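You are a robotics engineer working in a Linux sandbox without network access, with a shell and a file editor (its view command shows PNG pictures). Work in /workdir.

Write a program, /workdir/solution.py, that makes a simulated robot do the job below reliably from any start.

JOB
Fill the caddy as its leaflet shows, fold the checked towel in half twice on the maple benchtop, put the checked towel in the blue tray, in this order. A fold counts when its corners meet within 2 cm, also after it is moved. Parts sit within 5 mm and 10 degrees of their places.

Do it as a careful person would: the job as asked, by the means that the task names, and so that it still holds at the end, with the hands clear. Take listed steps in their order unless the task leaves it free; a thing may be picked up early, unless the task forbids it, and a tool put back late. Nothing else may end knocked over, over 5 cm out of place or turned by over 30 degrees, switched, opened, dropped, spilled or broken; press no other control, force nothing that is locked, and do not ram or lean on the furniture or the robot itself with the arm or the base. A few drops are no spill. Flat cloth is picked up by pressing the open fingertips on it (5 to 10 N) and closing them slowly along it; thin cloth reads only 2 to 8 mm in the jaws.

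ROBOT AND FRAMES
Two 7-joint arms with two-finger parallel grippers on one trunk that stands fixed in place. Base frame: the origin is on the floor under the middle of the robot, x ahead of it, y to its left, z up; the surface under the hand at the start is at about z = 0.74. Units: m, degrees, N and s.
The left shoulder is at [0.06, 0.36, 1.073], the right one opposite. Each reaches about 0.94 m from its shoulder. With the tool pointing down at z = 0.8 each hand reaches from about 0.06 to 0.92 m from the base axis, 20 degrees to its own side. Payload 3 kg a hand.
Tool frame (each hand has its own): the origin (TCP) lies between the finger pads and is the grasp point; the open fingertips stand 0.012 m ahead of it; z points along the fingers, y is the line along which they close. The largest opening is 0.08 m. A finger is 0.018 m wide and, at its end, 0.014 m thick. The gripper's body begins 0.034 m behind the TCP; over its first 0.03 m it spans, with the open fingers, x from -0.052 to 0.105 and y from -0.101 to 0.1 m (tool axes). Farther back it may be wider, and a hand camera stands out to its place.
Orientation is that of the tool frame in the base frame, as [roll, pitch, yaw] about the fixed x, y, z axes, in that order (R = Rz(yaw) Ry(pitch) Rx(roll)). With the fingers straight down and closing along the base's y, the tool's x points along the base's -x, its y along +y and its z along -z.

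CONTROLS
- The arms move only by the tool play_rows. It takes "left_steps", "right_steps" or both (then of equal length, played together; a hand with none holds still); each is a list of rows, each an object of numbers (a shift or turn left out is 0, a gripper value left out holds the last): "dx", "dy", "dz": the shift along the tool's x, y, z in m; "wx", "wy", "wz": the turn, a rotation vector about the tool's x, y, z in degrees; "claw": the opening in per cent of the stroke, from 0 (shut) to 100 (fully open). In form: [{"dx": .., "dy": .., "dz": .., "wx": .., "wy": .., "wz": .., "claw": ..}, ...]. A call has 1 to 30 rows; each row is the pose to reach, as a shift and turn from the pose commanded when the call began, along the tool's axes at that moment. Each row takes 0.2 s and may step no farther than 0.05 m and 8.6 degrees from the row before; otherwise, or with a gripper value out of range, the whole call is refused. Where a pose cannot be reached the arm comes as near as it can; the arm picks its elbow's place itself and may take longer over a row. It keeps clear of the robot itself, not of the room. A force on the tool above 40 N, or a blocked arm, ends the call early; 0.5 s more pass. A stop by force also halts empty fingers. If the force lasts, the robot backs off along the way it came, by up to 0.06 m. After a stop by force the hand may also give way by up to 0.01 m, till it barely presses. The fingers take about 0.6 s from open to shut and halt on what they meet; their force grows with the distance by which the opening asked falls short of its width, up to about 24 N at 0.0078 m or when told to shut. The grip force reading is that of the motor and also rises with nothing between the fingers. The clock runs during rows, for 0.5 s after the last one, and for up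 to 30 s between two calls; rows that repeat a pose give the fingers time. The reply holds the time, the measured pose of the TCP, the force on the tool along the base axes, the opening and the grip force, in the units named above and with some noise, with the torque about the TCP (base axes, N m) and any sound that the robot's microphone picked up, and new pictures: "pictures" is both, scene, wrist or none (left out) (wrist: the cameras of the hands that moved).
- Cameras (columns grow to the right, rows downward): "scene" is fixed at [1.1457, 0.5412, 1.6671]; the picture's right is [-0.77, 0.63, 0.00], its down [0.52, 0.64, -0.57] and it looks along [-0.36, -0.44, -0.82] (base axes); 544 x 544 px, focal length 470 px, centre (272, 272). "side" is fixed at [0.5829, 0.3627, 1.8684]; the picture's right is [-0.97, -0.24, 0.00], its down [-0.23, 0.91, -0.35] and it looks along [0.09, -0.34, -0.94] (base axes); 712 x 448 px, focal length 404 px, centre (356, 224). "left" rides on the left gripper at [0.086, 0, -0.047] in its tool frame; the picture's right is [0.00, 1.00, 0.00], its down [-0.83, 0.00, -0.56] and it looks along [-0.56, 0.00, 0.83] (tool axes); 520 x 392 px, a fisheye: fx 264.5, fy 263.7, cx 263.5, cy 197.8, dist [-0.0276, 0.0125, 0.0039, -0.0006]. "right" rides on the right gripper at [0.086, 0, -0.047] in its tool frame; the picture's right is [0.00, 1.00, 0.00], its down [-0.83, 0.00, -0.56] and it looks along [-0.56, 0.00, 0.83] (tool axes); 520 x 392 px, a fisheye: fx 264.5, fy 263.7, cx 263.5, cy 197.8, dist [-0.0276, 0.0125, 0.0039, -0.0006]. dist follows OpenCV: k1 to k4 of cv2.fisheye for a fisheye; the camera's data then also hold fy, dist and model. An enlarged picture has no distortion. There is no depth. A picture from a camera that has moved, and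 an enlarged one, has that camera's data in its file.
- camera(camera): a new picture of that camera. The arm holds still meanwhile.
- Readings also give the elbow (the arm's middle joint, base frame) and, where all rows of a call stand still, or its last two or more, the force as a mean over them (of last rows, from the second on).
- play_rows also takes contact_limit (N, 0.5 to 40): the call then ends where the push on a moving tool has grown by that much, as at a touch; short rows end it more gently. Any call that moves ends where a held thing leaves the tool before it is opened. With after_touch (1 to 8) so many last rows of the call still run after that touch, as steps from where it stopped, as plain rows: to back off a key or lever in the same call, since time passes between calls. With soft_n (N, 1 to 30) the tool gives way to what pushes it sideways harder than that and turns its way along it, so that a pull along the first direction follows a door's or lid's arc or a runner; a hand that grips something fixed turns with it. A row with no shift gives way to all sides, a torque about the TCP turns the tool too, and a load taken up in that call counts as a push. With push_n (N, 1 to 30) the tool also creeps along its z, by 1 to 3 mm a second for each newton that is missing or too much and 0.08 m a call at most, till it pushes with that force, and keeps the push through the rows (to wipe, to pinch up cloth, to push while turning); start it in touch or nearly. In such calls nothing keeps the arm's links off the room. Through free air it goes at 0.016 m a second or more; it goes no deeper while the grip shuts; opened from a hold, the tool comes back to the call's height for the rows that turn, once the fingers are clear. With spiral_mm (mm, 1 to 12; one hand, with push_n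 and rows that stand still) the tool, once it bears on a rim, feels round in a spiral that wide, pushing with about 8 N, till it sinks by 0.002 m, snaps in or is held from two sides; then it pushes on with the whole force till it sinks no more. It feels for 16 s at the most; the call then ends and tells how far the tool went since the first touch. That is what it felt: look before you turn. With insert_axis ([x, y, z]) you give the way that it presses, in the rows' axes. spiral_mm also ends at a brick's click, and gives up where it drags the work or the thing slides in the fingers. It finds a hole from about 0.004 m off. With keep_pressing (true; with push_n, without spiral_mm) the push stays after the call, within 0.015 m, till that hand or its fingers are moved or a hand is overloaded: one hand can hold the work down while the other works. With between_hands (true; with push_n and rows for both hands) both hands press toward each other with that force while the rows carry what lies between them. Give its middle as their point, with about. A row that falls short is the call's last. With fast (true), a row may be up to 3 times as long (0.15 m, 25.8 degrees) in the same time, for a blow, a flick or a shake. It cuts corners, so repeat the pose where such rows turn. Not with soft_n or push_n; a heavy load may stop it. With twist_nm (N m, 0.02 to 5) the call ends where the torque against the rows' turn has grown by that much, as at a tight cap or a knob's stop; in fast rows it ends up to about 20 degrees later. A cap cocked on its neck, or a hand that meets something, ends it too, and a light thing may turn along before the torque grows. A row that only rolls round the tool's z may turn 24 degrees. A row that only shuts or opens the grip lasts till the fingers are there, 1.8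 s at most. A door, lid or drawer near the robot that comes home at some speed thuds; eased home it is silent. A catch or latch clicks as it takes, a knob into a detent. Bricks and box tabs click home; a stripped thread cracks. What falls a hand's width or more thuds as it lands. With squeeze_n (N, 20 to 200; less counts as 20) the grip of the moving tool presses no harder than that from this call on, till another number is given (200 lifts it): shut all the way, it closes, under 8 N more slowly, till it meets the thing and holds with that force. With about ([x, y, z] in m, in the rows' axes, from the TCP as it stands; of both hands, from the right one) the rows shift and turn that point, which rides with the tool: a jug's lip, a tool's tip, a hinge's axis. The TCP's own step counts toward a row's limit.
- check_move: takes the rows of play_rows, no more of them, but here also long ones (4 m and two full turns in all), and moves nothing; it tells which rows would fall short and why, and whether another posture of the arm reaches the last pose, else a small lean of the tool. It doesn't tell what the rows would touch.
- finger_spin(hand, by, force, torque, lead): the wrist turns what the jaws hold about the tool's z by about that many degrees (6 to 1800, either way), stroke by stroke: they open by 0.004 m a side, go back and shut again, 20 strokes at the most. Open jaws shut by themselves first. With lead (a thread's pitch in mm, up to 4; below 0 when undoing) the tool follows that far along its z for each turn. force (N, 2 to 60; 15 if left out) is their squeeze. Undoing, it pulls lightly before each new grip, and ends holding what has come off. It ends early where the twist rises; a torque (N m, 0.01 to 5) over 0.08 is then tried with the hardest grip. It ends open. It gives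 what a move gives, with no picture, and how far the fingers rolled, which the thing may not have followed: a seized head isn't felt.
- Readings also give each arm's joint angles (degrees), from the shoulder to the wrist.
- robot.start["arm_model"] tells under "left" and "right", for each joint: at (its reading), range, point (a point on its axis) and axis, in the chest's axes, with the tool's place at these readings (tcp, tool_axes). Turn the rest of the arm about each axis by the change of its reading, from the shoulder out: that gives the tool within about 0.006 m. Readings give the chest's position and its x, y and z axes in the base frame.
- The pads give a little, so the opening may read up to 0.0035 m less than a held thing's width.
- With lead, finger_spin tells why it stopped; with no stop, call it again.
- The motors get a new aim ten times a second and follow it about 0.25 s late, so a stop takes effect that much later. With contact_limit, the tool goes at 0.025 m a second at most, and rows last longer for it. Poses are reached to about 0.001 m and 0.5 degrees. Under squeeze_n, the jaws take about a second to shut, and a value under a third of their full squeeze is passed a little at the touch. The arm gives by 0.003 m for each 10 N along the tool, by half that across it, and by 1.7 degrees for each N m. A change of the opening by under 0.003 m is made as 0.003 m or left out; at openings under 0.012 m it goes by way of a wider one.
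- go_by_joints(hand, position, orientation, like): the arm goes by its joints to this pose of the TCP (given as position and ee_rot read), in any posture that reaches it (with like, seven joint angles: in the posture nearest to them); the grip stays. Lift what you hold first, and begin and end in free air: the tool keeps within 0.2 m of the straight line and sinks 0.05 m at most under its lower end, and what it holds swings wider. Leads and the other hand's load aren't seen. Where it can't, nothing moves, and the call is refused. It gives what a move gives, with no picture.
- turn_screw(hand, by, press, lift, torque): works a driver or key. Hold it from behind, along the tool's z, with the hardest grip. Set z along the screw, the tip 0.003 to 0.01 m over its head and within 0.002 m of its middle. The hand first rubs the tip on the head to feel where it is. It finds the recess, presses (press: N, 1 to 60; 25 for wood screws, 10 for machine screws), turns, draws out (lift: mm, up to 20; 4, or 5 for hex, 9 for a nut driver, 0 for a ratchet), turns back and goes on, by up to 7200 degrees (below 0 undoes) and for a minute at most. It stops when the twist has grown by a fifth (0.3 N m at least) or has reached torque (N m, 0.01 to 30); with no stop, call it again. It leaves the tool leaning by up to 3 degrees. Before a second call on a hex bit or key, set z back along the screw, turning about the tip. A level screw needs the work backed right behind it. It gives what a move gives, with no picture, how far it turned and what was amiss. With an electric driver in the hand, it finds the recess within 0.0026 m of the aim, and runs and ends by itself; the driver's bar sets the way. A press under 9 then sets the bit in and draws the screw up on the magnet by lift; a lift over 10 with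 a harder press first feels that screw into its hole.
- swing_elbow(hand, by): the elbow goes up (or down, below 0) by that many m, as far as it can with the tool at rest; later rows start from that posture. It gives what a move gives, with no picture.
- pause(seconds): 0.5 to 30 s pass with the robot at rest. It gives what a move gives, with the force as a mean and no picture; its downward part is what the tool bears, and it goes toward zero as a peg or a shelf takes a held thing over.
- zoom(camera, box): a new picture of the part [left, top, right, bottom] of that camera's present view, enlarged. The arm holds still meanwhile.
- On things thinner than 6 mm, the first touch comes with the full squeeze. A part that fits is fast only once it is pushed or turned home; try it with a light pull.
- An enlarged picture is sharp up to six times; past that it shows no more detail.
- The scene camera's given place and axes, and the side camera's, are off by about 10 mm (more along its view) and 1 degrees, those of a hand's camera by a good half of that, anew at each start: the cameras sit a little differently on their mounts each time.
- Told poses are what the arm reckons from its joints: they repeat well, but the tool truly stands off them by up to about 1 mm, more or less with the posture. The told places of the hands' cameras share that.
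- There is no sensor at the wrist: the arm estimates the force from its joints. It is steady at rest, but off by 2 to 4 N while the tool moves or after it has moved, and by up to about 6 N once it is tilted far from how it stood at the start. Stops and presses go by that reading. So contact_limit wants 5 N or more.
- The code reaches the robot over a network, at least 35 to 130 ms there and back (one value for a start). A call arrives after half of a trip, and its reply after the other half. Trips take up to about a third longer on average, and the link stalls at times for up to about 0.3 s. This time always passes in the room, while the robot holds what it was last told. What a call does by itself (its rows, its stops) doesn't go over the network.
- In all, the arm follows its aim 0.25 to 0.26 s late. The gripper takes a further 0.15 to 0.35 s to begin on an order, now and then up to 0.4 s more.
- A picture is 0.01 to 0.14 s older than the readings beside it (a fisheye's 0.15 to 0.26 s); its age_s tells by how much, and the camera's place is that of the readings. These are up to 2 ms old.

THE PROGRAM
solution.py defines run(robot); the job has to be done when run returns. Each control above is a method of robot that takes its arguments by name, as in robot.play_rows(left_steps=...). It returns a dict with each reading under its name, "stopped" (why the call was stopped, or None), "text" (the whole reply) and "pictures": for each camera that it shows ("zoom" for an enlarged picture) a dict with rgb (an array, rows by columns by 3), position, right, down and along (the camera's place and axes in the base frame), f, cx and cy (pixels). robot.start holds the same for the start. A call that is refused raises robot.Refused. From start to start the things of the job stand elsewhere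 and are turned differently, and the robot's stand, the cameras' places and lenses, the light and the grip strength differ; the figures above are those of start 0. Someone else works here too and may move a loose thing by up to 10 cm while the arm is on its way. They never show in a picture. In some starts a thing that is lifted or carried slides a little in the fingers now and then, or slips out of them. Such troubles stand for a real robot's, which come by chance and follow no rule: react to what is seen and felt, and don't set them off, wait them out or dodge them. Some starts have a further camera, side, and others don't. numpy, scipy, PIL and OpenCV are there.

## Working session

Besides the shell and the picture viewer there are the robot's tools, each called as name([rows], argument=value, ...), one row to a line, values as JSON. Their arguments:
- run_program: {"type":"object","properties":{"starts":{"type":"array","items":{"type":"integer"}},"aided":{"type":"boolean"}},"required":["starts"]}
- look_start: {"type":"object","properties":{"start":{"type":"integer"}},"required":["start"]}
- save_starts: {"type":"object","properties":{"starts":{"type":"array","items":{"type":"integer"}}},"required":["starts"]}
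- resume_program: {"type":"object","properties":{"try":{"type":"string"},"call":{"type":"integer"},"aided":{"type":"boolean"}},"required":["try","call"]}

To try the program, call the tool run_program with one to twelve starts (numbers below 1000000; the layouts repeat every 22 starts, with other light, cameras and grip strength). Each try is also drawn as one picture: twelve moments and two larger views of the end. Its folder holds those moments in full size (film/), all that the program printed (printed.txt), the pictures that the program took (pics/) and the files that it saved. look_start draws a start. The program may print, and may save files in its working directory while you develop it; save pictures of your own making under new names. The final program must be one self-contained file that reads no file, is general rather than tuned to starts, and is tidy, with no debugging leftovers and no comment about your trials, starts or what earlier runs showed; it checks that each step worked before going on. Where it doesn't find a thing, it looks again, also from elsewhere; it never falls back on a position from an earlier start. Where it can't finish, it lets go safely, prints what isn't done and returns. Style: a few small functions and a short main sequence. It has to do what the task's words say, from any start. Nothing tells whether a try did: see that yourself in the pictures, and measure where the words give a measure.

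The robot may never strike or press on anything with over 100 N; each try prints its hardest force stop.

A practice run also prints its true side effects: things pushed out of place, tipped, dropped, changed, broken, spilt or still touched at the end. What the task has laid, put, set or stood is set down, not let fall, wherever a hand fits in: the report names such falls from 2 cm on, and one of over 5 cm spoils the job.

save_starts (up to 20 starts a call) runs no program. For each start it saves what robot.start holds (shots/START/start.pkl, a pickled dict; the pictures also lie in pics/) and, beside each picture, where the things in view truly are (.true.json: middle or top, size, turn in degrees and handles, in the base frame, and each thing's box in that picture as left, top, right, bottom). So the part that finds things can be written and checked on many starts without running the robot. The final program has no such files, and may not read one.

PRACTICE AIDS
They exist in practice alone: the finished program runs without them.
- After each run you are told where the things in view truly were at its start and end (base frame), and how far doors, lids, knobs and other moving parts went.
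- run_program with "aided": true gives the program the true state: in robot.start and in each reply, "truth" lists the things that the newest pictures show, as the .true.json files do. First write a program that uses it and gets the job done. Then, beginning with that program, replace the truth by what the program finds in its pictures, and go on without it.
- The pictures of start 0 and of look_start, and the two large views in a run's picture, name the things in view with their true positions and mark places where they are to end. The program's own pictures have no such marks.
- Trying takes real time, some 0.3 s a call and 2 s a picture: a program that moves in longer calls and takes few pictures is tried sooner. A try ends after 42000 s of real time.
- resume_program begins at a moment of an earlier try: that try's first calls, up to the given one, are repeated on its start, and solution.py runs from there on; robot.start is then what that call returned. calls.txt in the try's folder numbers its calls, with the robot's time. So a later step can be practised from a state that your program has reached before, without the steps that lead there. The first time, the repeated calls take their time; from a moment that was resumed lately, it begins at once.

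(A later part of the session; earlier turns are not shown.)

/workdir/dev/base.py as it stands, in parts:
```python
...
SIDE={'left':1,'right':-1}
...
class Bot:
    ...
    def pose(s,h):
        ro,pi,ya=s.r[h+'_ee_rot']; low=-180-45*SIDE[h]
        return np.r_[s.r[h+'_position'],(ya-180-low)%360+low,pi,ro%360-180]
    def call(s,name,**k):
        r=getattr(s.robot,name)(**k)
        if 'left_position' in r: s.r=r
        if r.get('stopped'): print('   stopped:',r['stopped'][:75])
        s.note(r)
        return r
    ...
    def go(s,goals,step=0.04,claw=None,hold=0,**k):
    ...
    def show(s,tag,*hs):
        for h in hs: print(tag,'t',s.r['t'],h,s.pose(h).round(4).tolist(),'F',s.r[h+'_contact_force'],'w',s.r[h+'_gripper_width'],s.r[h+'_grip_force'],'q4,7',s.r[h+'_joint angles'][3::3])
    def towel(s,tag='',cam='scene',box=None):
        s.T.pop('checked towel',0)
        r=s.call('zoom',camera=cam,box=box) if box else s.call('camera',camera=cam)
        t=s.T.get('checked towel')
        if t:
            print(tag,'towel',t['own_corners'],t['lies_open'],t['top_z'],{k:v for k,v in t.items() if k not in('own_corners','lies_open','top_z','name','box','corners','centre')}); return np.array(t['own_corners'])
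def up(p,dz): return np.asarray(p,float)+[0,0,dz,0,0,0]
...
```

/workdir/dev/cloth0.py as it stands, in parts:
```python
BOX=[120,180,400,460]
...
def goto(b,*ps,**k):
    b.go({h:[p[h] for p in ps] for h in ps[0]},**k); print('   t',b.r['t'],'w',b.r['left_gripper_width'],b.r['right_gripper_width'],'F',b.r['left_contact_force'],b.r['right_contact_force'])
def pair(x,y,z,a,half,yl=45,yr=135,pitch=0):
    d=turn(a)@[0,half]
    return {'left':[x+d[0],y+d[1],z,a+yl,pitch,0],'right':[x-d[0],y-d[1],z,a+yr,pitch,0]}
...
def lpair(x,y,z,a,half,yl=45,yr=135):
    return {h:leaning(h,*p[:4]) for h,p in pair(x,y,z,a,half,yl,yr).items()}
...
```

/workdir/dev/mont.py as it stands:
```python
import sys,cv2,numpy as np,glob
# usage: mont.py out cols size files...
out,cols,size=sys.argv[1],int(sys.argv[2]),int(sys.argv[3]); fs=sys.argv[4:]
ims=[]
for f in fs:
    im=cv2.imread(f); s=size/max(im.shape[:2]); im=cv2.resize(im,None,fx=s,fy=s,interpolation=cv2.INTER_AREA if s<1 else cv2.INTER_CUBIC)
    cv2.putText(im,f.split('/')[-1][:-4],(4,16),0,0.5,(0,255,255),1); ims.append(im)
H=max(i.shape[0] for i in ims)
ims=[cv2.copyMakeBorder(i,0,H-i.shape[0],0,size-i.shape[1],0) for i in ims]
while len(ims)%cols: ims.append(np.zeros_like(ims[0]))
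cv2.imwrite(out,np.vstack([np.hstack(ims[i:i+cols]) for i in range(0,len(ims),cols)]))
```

View /workdir/view/z.png

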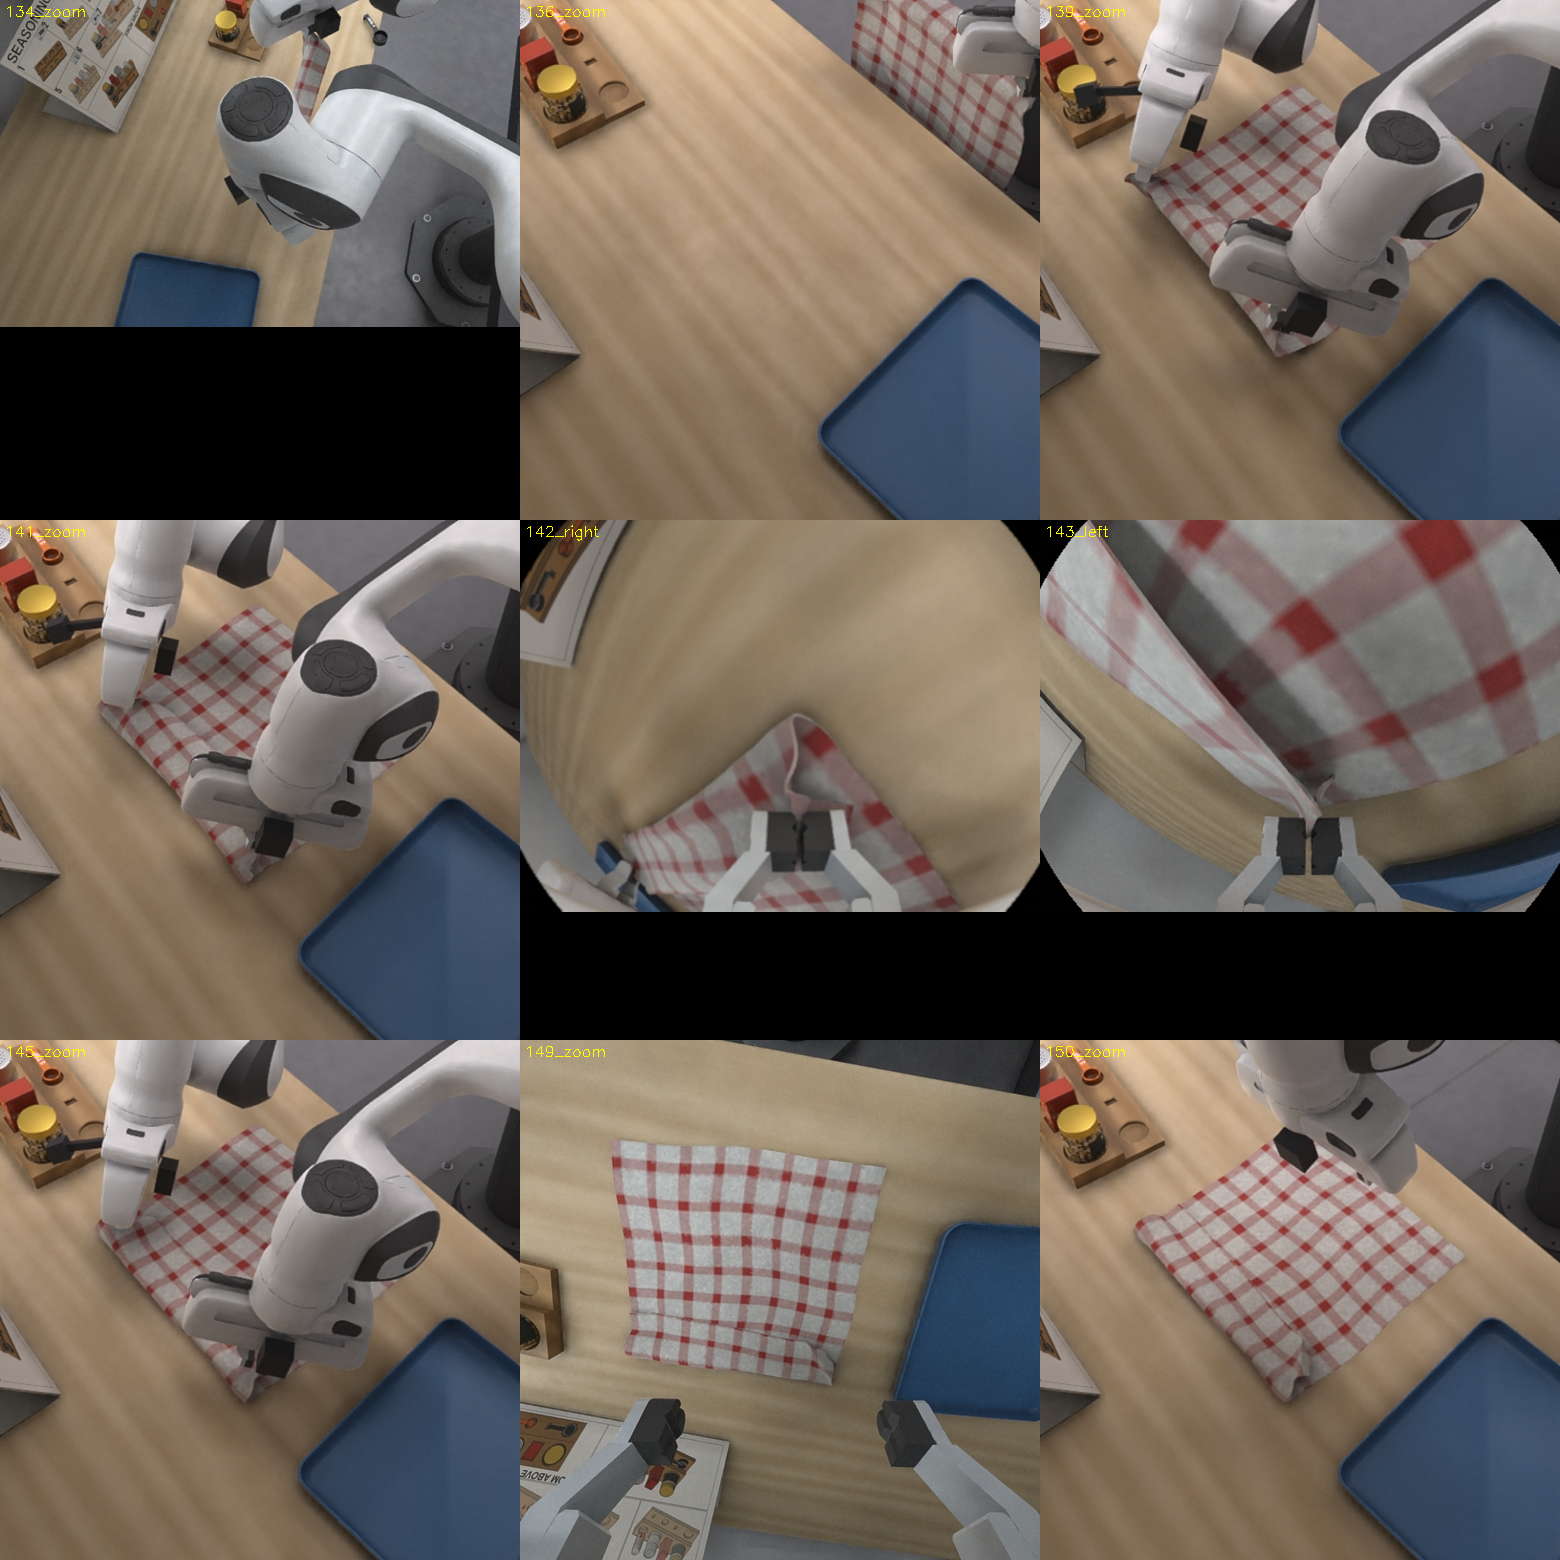

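```bash
cd /workdir
cat > dev/cloth1.py <<'E'
def pinch2(b,poses,w=0.036,force=7,n=10,slide=0.0):
    b.go({h:[up(p,0.04),up(p,0.012)] for h,p in poses.items()},claw=w,step=0.03)
    for h,p in poses.items():
        b.go({h:[up(p,-0.008)]},step=0.004,contact_limit=5)
    t=np.r_[0,0,0,np.arange(1,n+1)/n,1,1,1]
    b.call('play_rows',push_n=force,**{h+'_steps':[{'claw':w/0.08*100*(1-s),'dy':-w*slide*s} for s in t] for h in poses})
    b.show(' pinched',*poses)
def unpinch2(b,hs,w=0.044,force=4,slide=0.5):
    for h in hs: b.go({h:[up(b.pose(h),-0.015)]},step=0.004,contact_limit=5)
    b.call('play_rows',push_n=force,**{h+'_steps':[{'claw':w/0.08*100*t,'dy':w*slide*t} for t in np.arange(1,9)/8] for h in hs}); b.show(' unpinched',*hs)
E
cat > dev/e10.py <<'E'
def run(robot):
    b=Bot(robot); t0=time.time()
    L=np.array([0.877,0.184,0.753,-45,20,0]); R=np.array([0.611,0.187,0.753,45,20,0])
    b.go({'left':[up(L,0.2)-[0.05,0,0,0,0,0],up(L,0.06)]})
    b.go({'right':[up(R,0.06)-[0.05,0.1,0,0,0,0]]}); pinch2(b,{'left':L,'right':R},slide=0.5)
    b.towel('1','scene',BOX); b.call('camera',camera='right');b.call('camera',camera='left')
    H=np.linalg.norm(b.pose('left')[:2]-b.pose('right')[:2])/2; print('H',H)
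    goto(b,{h:up(b.pose(h),0.04) for h in SIDE},step=0.02)
    goto(b,pair(0.72,0.10,0.90,-70,H,pitch=10),pair(0.69,0.05,1.05,-35,H),pair(0.66,0.04,1.14,0,H),step=0.02)
    b.towel('3','scene',[120,40,480,400])
    goto(b,lpair(0.80,0.04,1.14,0,H),lpair(0.93,0.04,1.13,0,H),step=0.02); b.show('far','left','right')
    b.towel('0','scene',BOX)
    goto(b,lpair(0.92,0.04,1.09,0,H),lpair(0.84,0.04,1.05,0,H),step=0.012)
    b.towel('1','scene',BOX)
    goto(b,lpair(0.75,0.04,0.96,0,H),lpair(0.66,0.04,0.87,0,H),lpair(0.575,0.04,0.785,0,H),lpair(0.565,0.04,0.765,0,H),step=0.015)
    b.towel('2','scene',BOX)
    unpinch2(b,SIDE)
    goto(b,{h:up(b.pose(h),0.04) for h in SIDE},step=0.01)
    goto(b,{'left':[0.70,0.08,1.02,0,-15,0],'right':[0.5,-0.35,1.0,90,0,0]},claw=0.08)
    b.towel('5','left',[80,10,450,380]); b.towel('5','side',[235,175,395,335])
    print(time.time()-t0,b.r['t'])
E
cat dev/base.py dev/cloth0.py dev/cloth1.py dev/e10.py > solution.py
```

```text
(no output)
```

resume_program(try="006_start0", call=87, aided=true)

```text
start 0: the program ran to its end; ended at 163 s after 25 calls; force stops 1, the hardest at 40 N; side effects: none; picture: runs/015_start0/film.png
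truly, at the start (base frame, m): seasoning caddy middle [0.854, -0.351, 0.753], turned -96.0 degrees; wholegrain mustard pot middle [0.711, -0.284, 0.778], turned -96.0 degrees; cayenne tin middle [0.701, -0.11, 0.779], turned -48.0 degrees; cornstarch shaker middle [0.715, -0.362, 0.783], turned -67.0 degrees; small salt shaker middle [0.79, -0.112, 0.774], turned -52.0 degrees; tablespoon scoop middle [0.592, -0.322, 0.75], turned -74.0 degrees; teaspoon scoop middle [0.576, -0.168, 0.748], turned -74.0 degrees; checked towel middle [0.767, 0.066, 0.745], its own corners [[0.588, 0.21, 0.744], [0.809, 0.107, 0.763], [0.916, -0.11, 0.741], [0.9, 0.207, 0.741]], 65% lying open; maple benchtop top [0.93, 0.0, 0.74], turned -90.0 degrees; linen tray top [0.786, 0.396, 0.744], turned -85.0 degrees; blue tray middle [0.786, 0.396, 0.75], turned -85.0 degrees
truly, at the end (base frame, m): seasoning caddy middle [0.854, -0.351, 0.753], turned -96.0 degrees; wholegrain mustard pot middle [0.891, -0.264, 0.784], turned -88.0 degrees; cayenne tin middle [0.887, -0.328, 0.785], turned -95.0 degrees; cornstarch shaker middle [0.882, -0.389, 0.789], turned -65.0 degrees; small salt shaker middle [0.875, -0.454, 0.78], turned -45.0 degrees; tablespoon scoop middle [0.542, -0.371, 0.75], turned -48.0 degrees; teaspoon scoop middle [0.81, -0.409, 0.754], turned -95.0 degrees; checked towel middle [0.747, 0.155, 0.748], its own corners [[0.68, 0.11, 0.741], [0.844, 0.144, 0.741], [0.872, 0.135, 0.749], [0.527, 0.174, 0.741]], 51% lying open; maple benchtop top [0.93, 0.0, 0.74], turned -90.0 degrees; linen tray top [0.786, 0.396, 0.744], turned -85.0 degrees; blue tray middle [0.786, 0.396, 0.75], turned -85.0 degrees
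3.3
left_position: [0.8672, 0.1701, 0.7893]
left_ee_rot: [-179.8, 20.0, 135.1]
left_contact_force: [1.3, 1.5, -2.3]
left_torque: [-0.42, 0.04, 0.1]
left_gripper_width: 0.0023
left_grip_force: 15.3
left_joint angles: [5.9, 68.8, 10.3, 56.7, 3.7, 38.9, -39.1]
left_elbow: [0.381, 0.3119, 1.1121]
r
SHORT right [ 0.6257  0.1772  0.7959 45.2    20.5    -0.2   ] [ 0.6253  0.1753  0.7902 45.1    20.2    -0.2   ] [0.63556353] t: 133.3
left_position: [0.8672, 0.1701, 0.7893]
left_ee_rot: [-179.8, 20.0, 135.1]
left_contact_force: [1.3, 1.5, -2.3]
left_torque: [-0.42, 0.04, 0.1]
left_gripper_width: 0.0023
left_grip_force: 15.3
left_joint angles: [5.9, 68.8, 10.3, 56.7, 3.7, 38.9, -39.1]
left_elbow: [0.381, 0.3119, 1.1121]
r
   t 133.3 w 0.0023 0.0 F [1.3, 1.5, -2.3] [1.1, 0.5, -0.3]
   t 139.1 w 0.0023 0.0 F [0.6, 0.0, -1.0] [-0.2, 0.7, -1.2]
3 towel [[0.575, 0.154, 0.881], [0.682, 0.116, 0.742], [0.667, 0.128, 0.806], [0.645, 0.163, 1.113]] 0.15 1.137 {}
   t 143.3 w 0.0023 0.0 F [1.0, 0.1, -3.2] [0.9, -0.2, 2.1]
far t 143.3 left [0.9294, 0.1621, 1.1312, 53.5, 22.4, 41.2] F [1.0, 0.1, -3.2] w 0.0023 15.0 q4,7 [56.1, 53.1]
far t 143.3 right [0.9297, -0.0825, 1.1284, 123.6, -22.2, 52.8] F [0.9, -0.2, 2.1] w 0.0 5.1 q4,7 [53.1, -104.5]
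0 towel [[0.868, 0.162, 0.864], [0.858, 0.146, 0.741], [1.026, 0.154, 0.815], [0.941, 0.158, 1.102]] 0.16 1.135 {}
   t 146.4 w 0.0023 0.0 F [0.5, -1.3, -1.1] [-0.6, 0.5, -1.3]
1 towel [[0.76, 0.155, 0.783], [0.858, 0.146, 0.741], [0.971, 0.153, 0.758], [0.833, 0.161, 1.019]] 0.2 1.046 {}
   t 152.9 w 0.0023 0.0 F [0.3, -1.2, -0.2] [0.6, 0.5, -1.0]
2 towel [[0.684, 0.109, 0.741], [0.844, 0.144, 0.741], [0.878, 0.135, 0.749], [0.549, 0.166, 0.741]] 0.49 0.779 {}
   stopped: stopped in row 4 (left hand): the force on the tool changed by as much as w
   stopped: stopped in row 4 (right hand): the force on the tool passed its limit at 40
 unpinched t 158.4 left [0.5514, 0.1763, 0.7543, 44.9, 0.0, 0.4] F [2.0, -1.3, 3.6] w 0.0442 0.7 q4,7 [129.8, 56.8]
 unpinched t 158.4 right [0.55, -0.0972, 0.7521, 134.7, -0.1, 0.1] F [0.5, 4.1, 5.8] w 0.0432 0.1 q4,7 [122.2, -88.6]
   t 160.0 w 0.0439 0.0439 F [0.0, -0.1, -2.0] [-0.2, 0.9, -0.2]
   t 162.4 w 0.0799 0.0799 F [-0.9, 0.3, -0.2] [-0.1, -0.3, -0.5]
5 towel [[0.68, 0.11, 0.741], [0.844, 0.144, 0.741], [0.872, 0.135, 0.749], [0.527, 0.174, 0.741]] 0.51 0.778 {}
5 towel [[0.68, 0.11, 0.741], [0.844, 0.144, 0.741], [0.872, 0.135, 0.749], [0.527, 0.174, 0.741]] 0.51 0.778 {}
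101.24677991867065 162.4
```

```bash
cd /workdir && python dev/mont.py view/z.png 3 520 $(ls runs/015_start0/pics/*.png | tail -9)
```

```text
(no output)
```

View /workdir/view/z.png

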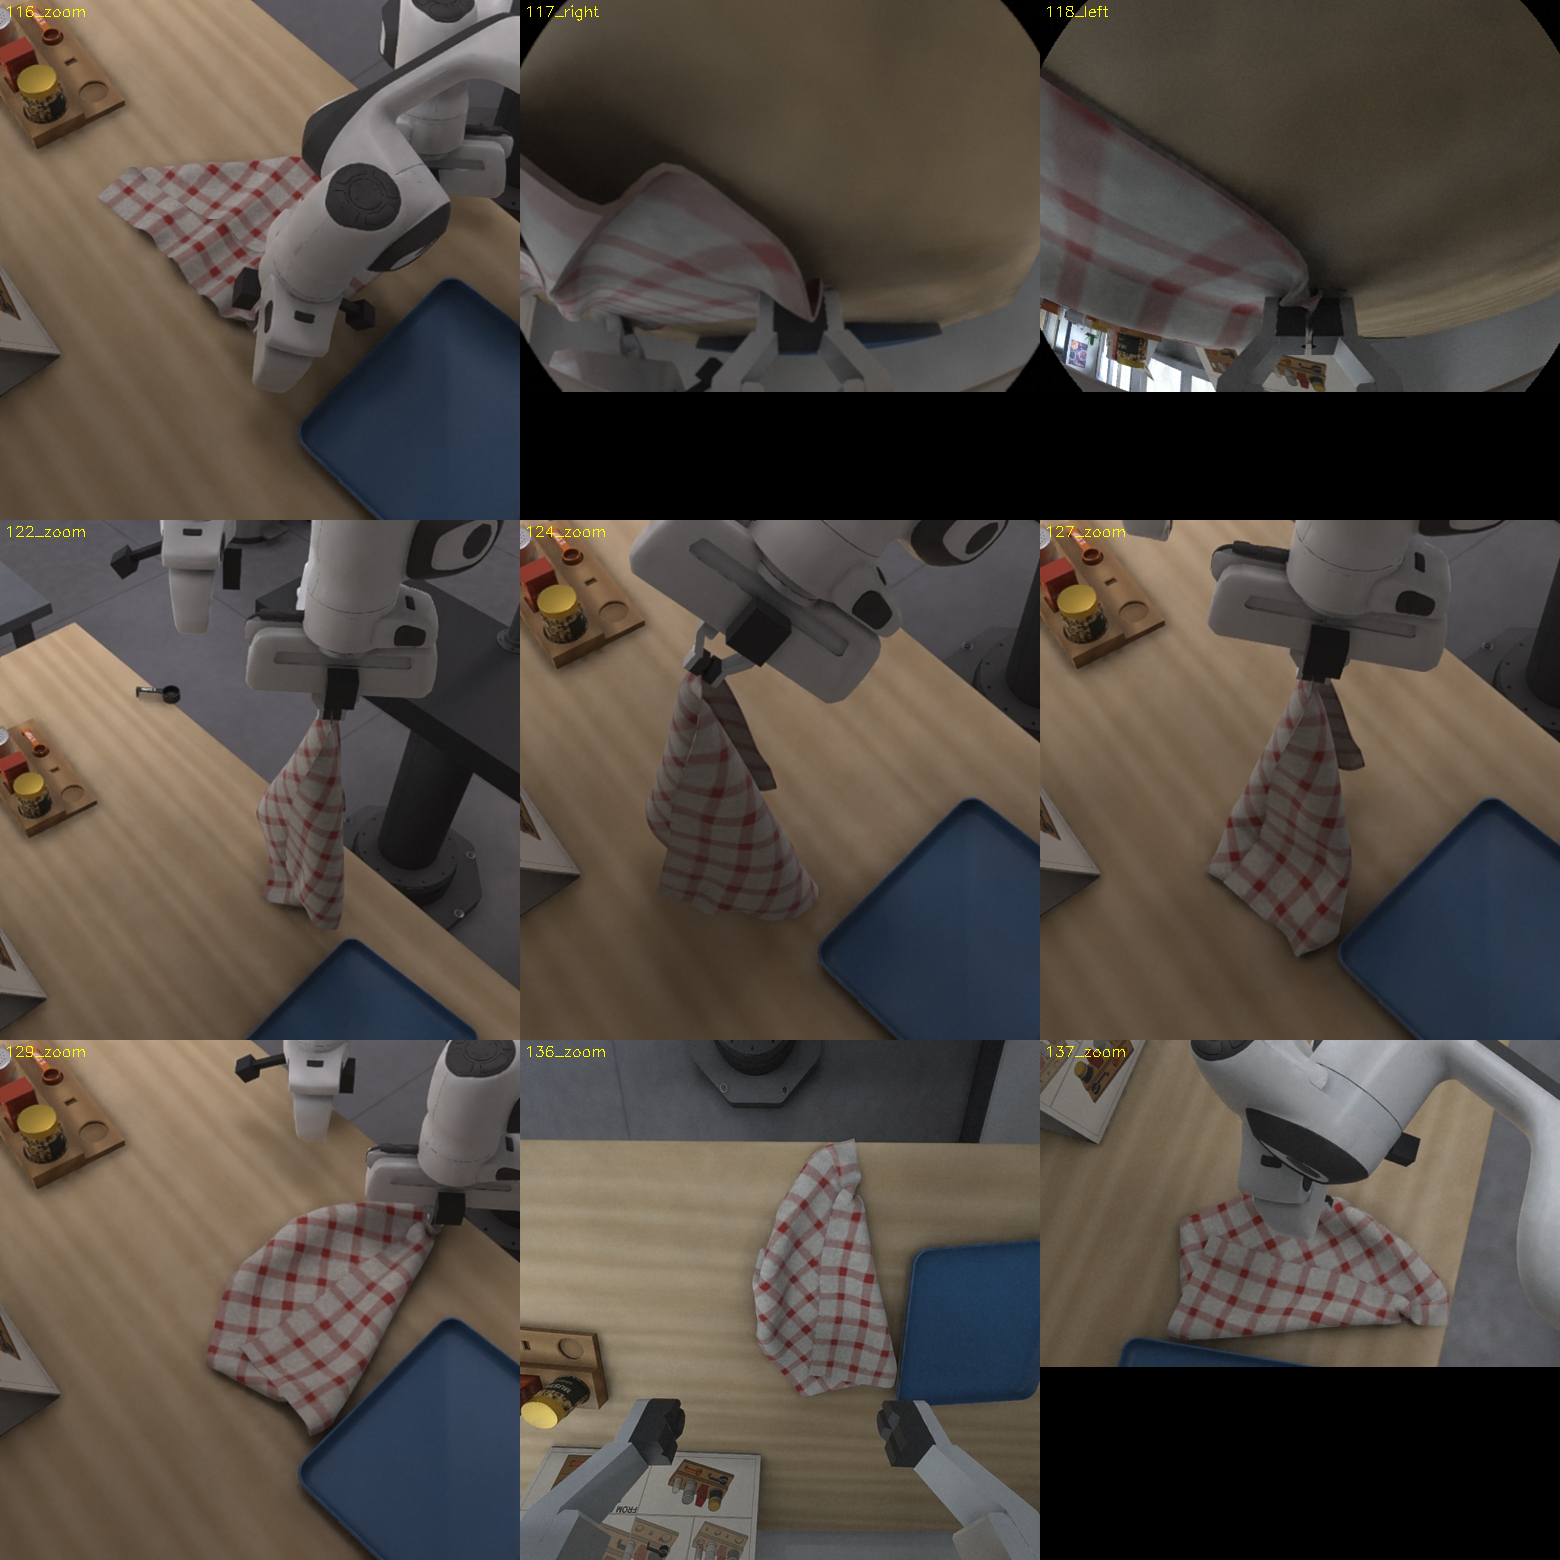

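```bash
cd /workdir && head -12 runs/015_start0/printed.txt | cut -c1-250; tail -30 runs/015_start0/calls.txt | cut -c1-220
```

```text
   stopped: stopped in row 4 (left hand): the force on the tool changed by as much as w
   stopped: stopped in row 5 (right hand): the force on the tool changed by as much as 
 pinched t 131.7 left [0.8691, 0.171, 0.7559, -44.9, 20.2, -0.2] F [2.4, 2.9, 7.3] w 0.0026 15.5 q4,7 [51.9, -39.7]
 pinched t 131.7 right [0.6257, 0.1772, 0.7559, 45.2, 20.5, -0.2] F [-3.0, 2.6, 8.7] w 0.0 4.9 q4,7 [79.7, 3.2]
1 towel [[0.616, 0.186, 0.741], [0.809, 0.107, 0.762], [0.916, -0.111, 0.741], [0.877, 0.182, 0.74]] 0.62 0.763 {}
H 0.12173947593118672
SHORT left [  0.8691   0.171    0.7959 -44.9     20.2     -0.2   ] [  0.8672   0.1701   0.7893 -44.9     20.       0.2   ] [0.69466799] t: 133.3
left_position: [0.8672, 0.1701, 0.7893]
left_ee_rot: [-179.8, 20.0, 135.1]
left_contact_force: [1.3, 1.5, -2.3]
left_torque: [-0.42, 0.04, 0.1]
left_gripper_width: 0.0023
83 111.9 s play_rows
84 113.4 s play_rows
85 113.5 s camera
86 116.9 s play_rows
87 117.0 s camera
88 120.4 s play_rows
89 123.2 s play_rows
90 124.9 s play_rows
91 126.4 s play_rows
92 127.9 s play_rows
93 131.7 s play_rows
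94 131.7 s zoom
95 131.8 s camera
96 131.9 s camera
97 133.3 s play_rows
98 139.1 s play_rows
99 139.2 s zoom
100 143.3 s play_rows
101 143.4 s zoom
102 146.4 s play_rows
103 146.5 s zoom
104 152.9 s play_rows
105 153.0 s zoom
106 154.6 s play_rows
107 156.2 s play_rows
108 158.4 s play_rows
109 160.0 s play_rows
110 162.4 s play_rows
111 162.5 s zoom
112 162.6 s zoom
```

```bash
cd /workdir && cat > dev/e11.py <<'E'
def run(robot):
    b=Bot(robot); t0=time.time()
    L=np.array([0.877,0.184,0.753,0,20,0]); R=np.array([0.611,0.187,0.753,90,20,0])
    b.go({'left':[up(L,0.2)-[0.05,0,0,0,0,0],up(L,0.06)]})
    b.go({'right':[up(R,0.06)-[0.05,0.1,0,0,0,0]]})
    for w,f,li,ri in [(0.036,7,(20,27),(28,12)),(0.044,7,(20,30),(32,12)),(0.036,9,(15,30),(33,18)),(0.05,7,(25,33),(35,15)),(0.044,7,(25,35),(38,20)),(0.036,7,(20,24),(25,12)),(0.044,5,(20,30),(32,12))]:
        c=b.towel('0','scene',BOX)
        L[:2]=c[3,:2]-np.array(li)/1000; R[:2]=c[0,:2]+np.array(ri)*[1,-1]/1000
        print('TEST',w,f,li,ri)
        pinch2(b,{'left':L,'right':R},w=w,force=f)
        b.call('camera',camera='right');b.call('camera',camera='left')
        goto(b,{h:up(b.pose(h),0.03) for h in SIDE},step=0.015)
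        b.towel('1','scene',BOX)
        goto(b,{h:up(b.pose(h),-0.015) for h in SIDE},step=0.015)
        unpinch2(b,SIDE,w=w,slide=0)
        goto(b,{h:up(b.pose(h),0.04) for h in SIDE},step=0.02)
    print(time.time()-t0,b.r['t'])
E
sed -i 's/>0.006: print(.SHORT.,h,p\[-1\],s.pose(h),stretch(h,p\[-1\]),r\[.text.\]\[:300\])/>0.009: print("SHORT",h,p[-1],s.pose(h),stretch(h,p[-1]))/' dev/base.py; grep SHORT dev/base.py
cat dev/base.py dev/cloth0.py dev/cloth1.py dev/e11.py > solution.py
```

```text
            if not r['stopped'] and not k and np.linalg.norm(s.pose(h)[:3]-p[-1,:3])>0.009: print("SHORT",h,p[-1],s.pose(h),stretch(h,p[-1]))
```

resume_program(try="006_start0", call=87, aided=true)

```text
start 0: the program ran to its end; ended at 231 s after 100 calls; force stops 0; side effects: none; picture: runs/016_start0/film.png
truly, at the start (base frame, m): seasoning caddy middle [0.854, -0.351, 0.753], turned -96.0 degrees; wholegrain mustard pot middle [0.711, -0.284, 0.778], turned -96.0 degrees; cayenne tin middle [0.701, -0.11, 0.779], turned -48.0 degrees; cornstarch shaker middle [0.715, -0.362, 0.783], turned -67.0 degrees; small salt shaker middle [0.79, -0.112, 0.774], turned -52.0 degrees; tablespoon scoop middle [0.592, -0.322, 0.75], turned -74.0 degrees; teaspoon scoop middle [0.576, -0.168, 0.748], turned -74.0 degrees; checked towel middle [0.767, 0.066, 0.745], its own corners [[0.588, 0.21, 0.744], [0.809, 0.107, 0.763], [0.916, -0.11, 0.741], [0.9, 0.207, 0.741]], 65% lying open; maple benchtop top [0.93, 0.0, 0.74], turned -90.0 degrees; linen tray top [0.786, 0.396, 0.744], turned -85.0 degrees; blue tray middle [0.786, 0.396, 0.75], turned -85.0 degrees
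truly, at the end (base frame, m): seasoning caddy middle [0.854, -0.351, 0.753], turned -96.0 degrees; wholegrain mustard pot middle [0.891, -0.264, 0.784], turned -88.0 degrees; cayenne tin middle [0.887, -0.328, 0.785], turned -95.0 degrees; cornstarch shaker middle [0.882, -0.389, 0.789], turned -65.0 degrees; small salt shaker middle [0.875, -0.454, 0.78], turned -45.0 degrees; tablespoon scoop middle [0.542, -0.371, 0.75], turned -48.0 degrees; teaspoon scoop middle [0.81, -0.409, 0.754], turned -95.0 degrees; checked towel middle [0.771, 0.073, 0.744], its own corners [[0.603, 0.242, 0.744], [0.811, 0.112, 0.753], [0.916, -0.113, 0.741], [0.909, 0.207, 0.741]], 69% lying open; maple benchtop top [0.93, 0.0, 0.74], turned -90.0 degrees; linen tray top [0.786, 0.396, 0.744], turned -85.0 degrees; blue tray middle [0.786, 0.396, 0.75], turned -85.0 degrees; seasoning leaflet middle [1.156, -0.165, 0.873], turned -93.0 degrees
  ] [ 0.59    0.1763  0.805  88.8    18.4    -1.7   ] [0.62867135]
   t 203.8 w 0.0106 0.0106 F [0.2, -0.8, -3.2] [-0.2, 1.0, 0.4]
0 towel [[0.603, 0.242, 0.744], [0.811, 0.112, 0.753], [0.916, -0.113, 0.741], [0.909, 0.207, 0.741]] 0.69 0.761 {}
TEST 0.036 7 (20, 24) (25, 12)
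   stopped: stopped in row 2 (left hand): the arm was blocked (arm near the other arm);
   stopped: stopped in row 3 (right hand): the arm was blocked (hand on the other arm);
 pinched t 209.4 left [0.9074, 0.1935, 0.8059, 0.5, 20.1, 0.1] F [1.4, 0.8, 0.1] w 0.0356 0.2 q4,7 [28.6, 21.5]
 pinched t 209.4 right [0.5957, 0.1842, 0.8006, 88.9, 18.8, -1.3] F [-0.8, 0.5, -0.2] w 0.0356 0.1 q4,7 [81.0, -49.4]
   t 210.8 w 0.0356 0.0356 F [0.9, -0.3, -2.4] [-2.5, 3.0, 0.8]
1 towel [[0.603, 0.242, 0.744], [0.811, 0.112, 0.753], [0.916, -0.113, 0.741], [0.909, 0.207, 0.741]] 0.69 0.761 {}
   t 211.9 w 0.0356 0.0356 F [2.1, -0.1, -0.4] [-1.2, 2.9, 0.6]
 unpinched t 216.2 left [0.9096, 0.1951, 0.8119, 0.8, 20.3, 0.1] F [0.8, -0.2, -1.4] w 0.0182 0.0 q4,7 [26.1, 20.5]
 unpinched t 216.2 right [0.5954, 0.187, 0.7929, 88.9, 18.8, -1.4] F [-0.4, -0.4, -1.0] w 0.0185 0.1 q4,7 [79.9, -49.2]
   t 217.4 w 0.0182 0.0185 F [1.5, 0.3, -2.3] [-0.4, 1.0, -2.1]
0 towel [[0.603, 0.242, 0.744], [0.811, 0.112, 0.753], [0.916, -0.113, 0.741], [0.909, 0.207, 0.741]] 0.69 0.761 {}
TEST 0.044 5 (20, 30) (32, 12)
SHORT left [ 0.889  0.177  0.765  0.    20.     0.   ] [ 0.9053  0.1909  0.8419  0.8    20.6     0.5   ] [0.71142117]
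SHORT right [ 0.635  0.23   0.765 90.    20.     0.   ] [ 0.5954  0.187   0.8336 88.9    18.8    -1.4   ] [0.70172008]
   stopped: stopped in row 6 (left hand): the arm was blocked (forearm on the other arm
 pinched t 222.5 left [0.9134, 0.1989, 0.8292, 1.3, 20.5, 0.5] F [1.5, 0.1, -1.3] w 0.0353 0.1 q4,7 [26.2, 20.0]
 pinched t 222.5 right [0.5982, 0.1846, 0.8147, 88.1, 18.3, -1.9] F [0.0, 0.9, -0.1] w 0.0353 0.1 q4,7 [80.4, -48.3]
   t 223.8 w 0.0353 0.0353 F [0.8, -1.3, -2.6] [-1.8, 1.5, -1.5]
1 towel [[0.603, 0.242, 0.744], [0.811, 0.112, 0.753], [0.916, -0.113, 0.741], [0.909, 0.207, 0.741]] 0.69 0.761 {}
   t 224.9 w 0.0353 0.0353 F [0.9, 0.7, -2.2] [-2.3, -0.2, -0.4]
 unpinched t 229.5 left [0.9142, 0.1996, 0.8313, 1.2, 20.8, 0.7] F [0.2, -0.2, -1.8] w 0.0165 0.0 q4,7 [26.1, 20.2]
 unpinched t 229.5 right [0.5977, 0.1879, 0.805, 88.1, 18.3, -1.8] F [-1.3, 1.8, -0.9] w 0.0168 0.1 q4,7 [79.3, -48.1]
   t 230.8 w 0.0165 0.0168 F [0.2, 0.0, -2.1] [-1.4, 1.8, -0.3]
112.03594446182251 230.8
```

```bash
cd /workdir && grep -v stopped runs/016_start0/printed.txt | cut -c1-170; python dev/mont.py view/z.png 4 400 $(ls runs/016_start0/pics/*t.png | tail -14)
```

```text
0 towel [[0.588, 0.21, 0.744], [0.809, 0.107, 0.763], [0.916, -0.11, 0.741], [0.9, 0.207, 0.741]] 0.65 0.763 {}
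TEST 0.036 7 (20, 27) (28, 12)
SHORT left [ 0.88   0.18   0.765  0.    20.     0.   ] [ 0.8781  0.1825  0.8043 -0.1    20.      0.1   ] [0.70216752]
SHORT right [ 0.616  0.198  0.765 90.    20.     0.   ] [ 0.579   0.1231  0.807  90.3    20.1     0.2   ] [0.6667773]
 pinched t 137.7 left [0.8838, 0.1804, 0.7561, 0.3, 20.2, 0.0] F [0.6, 0.5, 6.9] w 0.0023 24.3 q4,7 [43.5, 34.5]
 pinched t 137.7 right [0.5818, 0.1469, 0.7558, 90.4, 20.0, 0.6] F [-0.8, 0.6, 8.5] w 0.0 18.3 q4,7 [91.0, -54.8]
   t 139.1 w 0.0023 0.0 F [1.1, 0.5, -2.1] [-0.7, 1.0, -1.2]
1 towel [[0.597, 0.237, 0.744], [0.811, 0.114, 0.745], [0.916, -0.111, 0.741], [0.903, 0.189, 0.76]] 0.67 0.781 {}
   t 140.2 w 0.0023 0.0 F [0.8, -0.1, -1.1] [-0.4, 1.8, 0.5]
 unpinched t 147.2 left [0.8867, 0.18, 0.7563, 0.6, 20.2, 0.2] F [1.6, -2.1, 4.2] w 0.0353 0.1 q4,7 [40.6, 33.0]
 unpinched t 147.2 right [0.5819, 0.1481, 0.7554, 90.5, 20.1, 0.7] F [-0.6, 0.9, 3.6] w 0.0366 0.0 q4,7 [90.9, -54.6]
   t 148.4 w 0.0356 0.0363 F [1.2, 0.0, -0.8] [-0.9, 1.5, -1.0]
0 towel [[0.603, 0.242, 0.744], [0.811, 0.112, 0.753], [0.916, -0.113, 0.741], [0.909, 0.207, 0.741]] 0.69 0.761 {}
TEST 0.044 7 (20, 30) (32, 12)
SHORT left [ 0.889  0.177  0.765  0.    20.     0.   ] [ 0.8868  0.179   0.7924  0.2    19.8     0.    ] [0.71142117]
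SHORT right [ 0.635  0.23   0.765 90.    20.     0.   ] [ 0.5828  0.1487  0.793  90.4    19.9     0.2   ] [0.70172008]
 pinched t 154.0 left [0.8968, 0.1806, 0.765, 0.1, 20.1, -0.2] F [1.0, -0.3, -1.0] w 0.0224 0.1 q4,7 [24.7, 24.8]
 pinched t 154.0 right [0.5817, 0.1601, 0.7612, 90.0, 20.3, -0.1] F [-6.0, -1.3, -4.8] w 0.0224 0.1 q4,7 [88.8, -53.5]
   t 155.4 w 0.0224 0.0224 F [0.2, -1.9, -2.8] [-2.9, 1.0, 0.1]
1 towel [[0.603, 0.242, 0.744], [0.811, 0.112, 0.753], [0.916, -0.113, 0.741], [0.909, 0.207, 0.741]] 0.69 0.761 {}
   t 156.2 w 0.0224 0.0224 F [1.1, -1.8, -1.8] [-2.0, 1.4, 0.5]
 unpinched t 160.8 left [0.8999, 0.1812, 0.7779, 0.3, 20.1, 0.1] F [0.8, 0.7, -1.5] w 0.0215 0.1 q4,7 [25.0, 24.0]
 unpinched t 160.8 right [0.5824, 0.1642, 0.7726, 90.4, 20.0, 0.2] F [-1.1, 1.7, 0.8] w 0.0215 0.1 q4,7 [88.5, -52.8]
   t 162.0 w 0.0215 0.0215 F [1.6, 0.1, -2.1] [0.1, 0.4, -1.1]
0 towel [[0.603, 0.242, 0.744], [0.811, 0.112, 0.753], [0.916, -0.113, 0.741], [0.909, 0.207, 0.741]] 0.69 0.761 {}
TEST 0.036 9 (15, 30) (33, 18)
SHORT left [ 0.894  0.177  0.765  0.    20.     0.   ] [ 0.8992  0.1804  0.8193  0.3    20.5     0.4   ] [0.71619055]
SHORT right [ 0.636  0.224  0.765 90.    20.     0.   ] [ 0.5838  0.1633  0.8118 90.3    20.      0.2   ] [0.69845303]
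 pinched t 166.8 left [0.9049, 0.1804, 0.8026, 0.3, 20.5, 0.5] F [1.8, -0.2, -2.4] w 0.0327 0.0 q4,7 [26.4, 23.9]
 pinched t 166.8 right [0.5839, 0.1685, 0.7969, 90.3, 19.9, 0.1] F [-0.7, 1.4, 0.9] w 0.0327 0.1 q4,7 [88.6, -51.9]
   t 168.5 w 0.0327 0.0327 F [1.4, -1.4, -2.0] [-2.4, 0.5, -0.4]
1 towel [[0.603, 0.242, 0.744], [0.811, 0.112, 0.753], [0.916, -0.113, 0.741], [0.909, 0.207, 0.741]] 0.69 0.761 {}
   t 169.8 w 0.0327 0.0327 F [1.3, -0.1, -0.4] [-2.9, 1.3, -0.8]
 unpinched t 175.0 left [0.9062, 0.1807, 0.7994, 0.3, 20.6, 0.7] F [1.0, 0.3, -1.9] w 0.0132 0.1 q4,7 [26.6, 18.3]
 unpinched t 175.0 right [0.5834, 0.1716, 0.7881, 90.3, 19.9, 0.1] F [-0.4, 0.1, 0.9] w 0.0132 0.0 q4,7 [87.6, -51.7]
   t 176.2 w 0.0132 0.0132 F [1.2, 0.0, -2.8] [-1.2, 0.5, -0.1]
0 towel [[0.603, 0.242, 0.744], [0.811, 0.112, 0.753], [0.916, -0.113, 0.741], [0.909, 0.207, 0.741]] 0.69 0.761 {}
TEST 0.05 7 (25, 33) (35, 15)
SHORT left [ 0.884  0.174  0.765  0.    20.     0.   ] [ 0.9025  0.1796  0.8314  0.3    20.6     0.7   ] [0.70733832]
SHORT right [ 0.638  0.227  0.765 90.    20.     0.   ] [ 0.5852  0.1731  0.827  90.3    19.9     0.1   ] [0.70189111]
 pinched t 181.6 left [0.9094, 0.1849, 0.8111, 0.5, 20.9, 0.5] F [1.0, -1.1, -1.3] w 0.0403 0.2 q4,7 [26.8, 17.1]
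 pinched t 181.6 right [0.5851, 0.1721, 0.8062, 90.1, 19.4, -0.5] F [-2.2, -0.2, 0.2] w 0.0403 0.0 q4,7 [87.3, -51.1]
   t 182.9 w 0.0403 0.0403 F [1.1, -0.1, -1.7] [-1.7, 2.7, -0.4]
1 towel [[0.603, 0.242, 0.744], [0.811, 0.112, 0.753], [0.916, -0.113, 0.741], [0.909, 0.207, 0.741]] 0.69 0.761 {}
   t 184.0 w 0.0403 0.0403 F [0.9, -0.1, -1.0] [-1.3, 1.5, 1.5]
 unpinched t 188.5 left [0.9105, 0.1866, 0.8146, 0.6, 21.1, 0.6] F [0.4, 0.1, -3.2] w 0.0122 0.2 q4,7 [30.6, 16.4]
 unpinched t 188.5 right [0.5828, 0.1701, 0.8004, 89.5, 19.1, -1.0] F [-2.6, 0.3, 0.8] w 0.0125 0.0 q4,7 [87.5, -50.7]
   t 189.8 w 0.0122 0.0125 F [0.8, 0.4, -2.1] [-1.2, 0.0, 0.1]
0 towel [[0.603, 0.242, 0.744], [0.811, 0.112, 0.753], [0.916, -0.113, 0.741], [0.909, 0.207, 0.741]] 0.69 0.761 {}
TEST 0.044 7 (25, 35) (38, 20)
SHORT left [ 0.884  0.172  0.765  0.    20.     0.   ] [ 0.9049  0.1822  0.8398  0.5    20.8     0.5   ] [0.70779993]
SHORT right [ 0.641  0.222  0.765 90.    20.     0.   ] [ 0.5892  0.1757  0.8349 89.5    19.1    -1.    ] [0.70076731]
 pinched t 195.8 left [0.9122, 0.1916, 0.8211, 0.7, 21.1, 0.3] F [1.3, 0.8, -1.9] w 0.0353 0.2 q4,7 [27.9, 19.0]
 pinched t 195.8 right [0.5922, 0.1793, 0.8117, 89.2, 19.0, -0.9] F [-3.4, -1.7, -1.9] w 0.0353 0.0 q4,7 [83.9, -49.7]
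   t 197.1 w 0.0353 0.0353 F [1.3, -0.5, -2.3] [-1.6, 0.5, -1.6]
1 towel [[0.603, 0.242, 0.744], [0.811, 0.112, 0.753], [0.916, -0.113, 0.741], [0.909, 0.207, 0.741]] 0.69 0.761 {}
   t 198.2 w 0.0353 0.0353 F [1.2, -0.4, -2.3] [-1.6, 1.5, 0.1]
 unpinched t 203.0 left [0.9137, 0.1917, 0.826, 1.1, 21.3, 0.6] F [1.2, 1.3, -1.2] w 0.0106 0.0 q4,7 [27.6, 17.4]
 unpinched t 203.0 right [0.5901, 0.1765, 0.7993, 88.8, 18.4, -1.7] F [-1.4, 1.5, -0.4] w 0.0106 0.1 q4,7 [83.7, -49.5]
SHORT left [ 0.9137  0.1917  0.866   1.1    21.3     0.6   ] [ 0.9148  0.1916  0.8382  1.1    21.2     0.6   ] [0.71552394]
SHORT right [ 0.5901  0.1765  0.8393 88.8    18.4    -1.7   ] [ 0.59    0.1763  0.805  88.8    18.4    -1.7   ] [0.62867135]
   t 203.8 w 0.0106 0.0106 F [0.2, -0.8, -3.2] [-0.2, 1.0, 0.4]
0 towel [[0.603, 0.242, 0.744], [0.811, 0.112, 0.753], [0.916, -0.113, 0.741], [0.909, 0.207, 0.741]] 0.69 0.761 {}
TEST 0.036 7 (20, 24) (25, 12)
 pinched t 209.4 left [0.9074, 0.1935, 0.8059, 0.5, 20.1, 0.1] F [1.4, 0.8, 0.1] w 0.0356 0.2 q4,7 [28.6, 21.5]
 pinched t 209.4 right [0.5957, 0.1842, 0.8006, 88.9, 18.8, -1.3] F [-0.8, 0.5, -0.2] w 0.0356 0.1 q4,7 [81.0, -49.4]
   t 210.8 w 0.0356 0.0356 F [0.9, -0.3, -2.4] [-2.5, 3.0, 0.8]
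1 towel [[0.603, 0.242, 0.744], [0.811, 0.112, 0.753], [0.916, -0.113, 0.741], [0.909, 0.207, 0.741]] 0.69 0.761 {}
   t 211.9 w 0.0356 0.0356 F [2.1, -0.1, -0.4] [-1.2, 2.9, 0.6]
 unpinched t 216.2 left [0.9096, 0.1951, 0.8119, 0.8, 20.3, 0.1] F [0.8, -0.2, -1.4] w 0.0182 0.0 q4,7 [26.1, 20.5]
 unpinched t 216.2 right [0.5954, 0.187, 0.7929, 88.9, 18.8, -1.4] F [-0.4, -0.4, -1.0] w 0.0185 0.1 q4,7 [79.9, -49.2]
   t 217.4 w 0.0182 0.0185 F [1.5, 0.3, -2.3] [-0.4, 1.0, -2.1]
0 towel [[0.603, 0.242, 0.744], [0.811, 0.112, 0.753], [0.916, -0.113, 0.741], [0.909, 0.207, 0.741]] 0.69 0.761 {}
TEST 0.044 5 (20, 30) (32, 12)
SHORT left [ 0.889  0.177  0.765  0.    20.     0.   ] [ 0.9053  0.1909  0.8419  0.8    20.6     0.5   ] [0.71142117]
SHORT right [ 0.635  0.23   0.765 90.    20.     0.   ] [ 0.5954  0.187   0.8336 88.9    18.8    -1.4   ] [0.70172008]
 pinched t 222.5 left [0.9134, 0.1989, 0.8292, 1.3, 20.5, 0.5] F [1.5, 0.1, -1.3] w 0.0353 0.1 q4,7 [26.2, 20.0]
 pinched t 222.5 right [0.5982, 0.1846, 0.8147, 88.1, 18.3, -1.9] F [0.0, 0.9, -0.1] w 0.0353 0.1 q4,7 [80.4, -48.3]
   t 223.8 w 0.0353 0.0353 F [0.8, -1.3, -2.6] [-1.8, 1.5, -1.5]
1 towel [[0.603, 0.242, 0.744], [0.811, 0.112, 0.753], [0.916, -0.113, 0.741], [0.909, 0.207, 0.741]] 0.69 0.761 {}
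   t 224.9 w 0.0353 0.0353 F [0.9, 0.7, -2.2] [-2.3, -0.2, -0.4]
 unpinched t 229.5 left [0.9142, 0.1996, 0.8313, 1.2, 20.8, 0.7] F [0.2, -0.2, -1.8] w 0.0165 0.0 q4,7 [26.1, 20.2]
 unpinched t 229.5 right [0.5977, 0.1879, 0.805, 88.1, 18.3, -1.8] F [-1.3, 1.8, -0.9] w 0.0168 0.1 q4,7 [79.3, -48.1]
   t 230.8 w 0.0165 0.0168 F [0.2, 0.0, -2.1] [-1.4, 1.8, -0.3]
112.03594446182251 230.8
```

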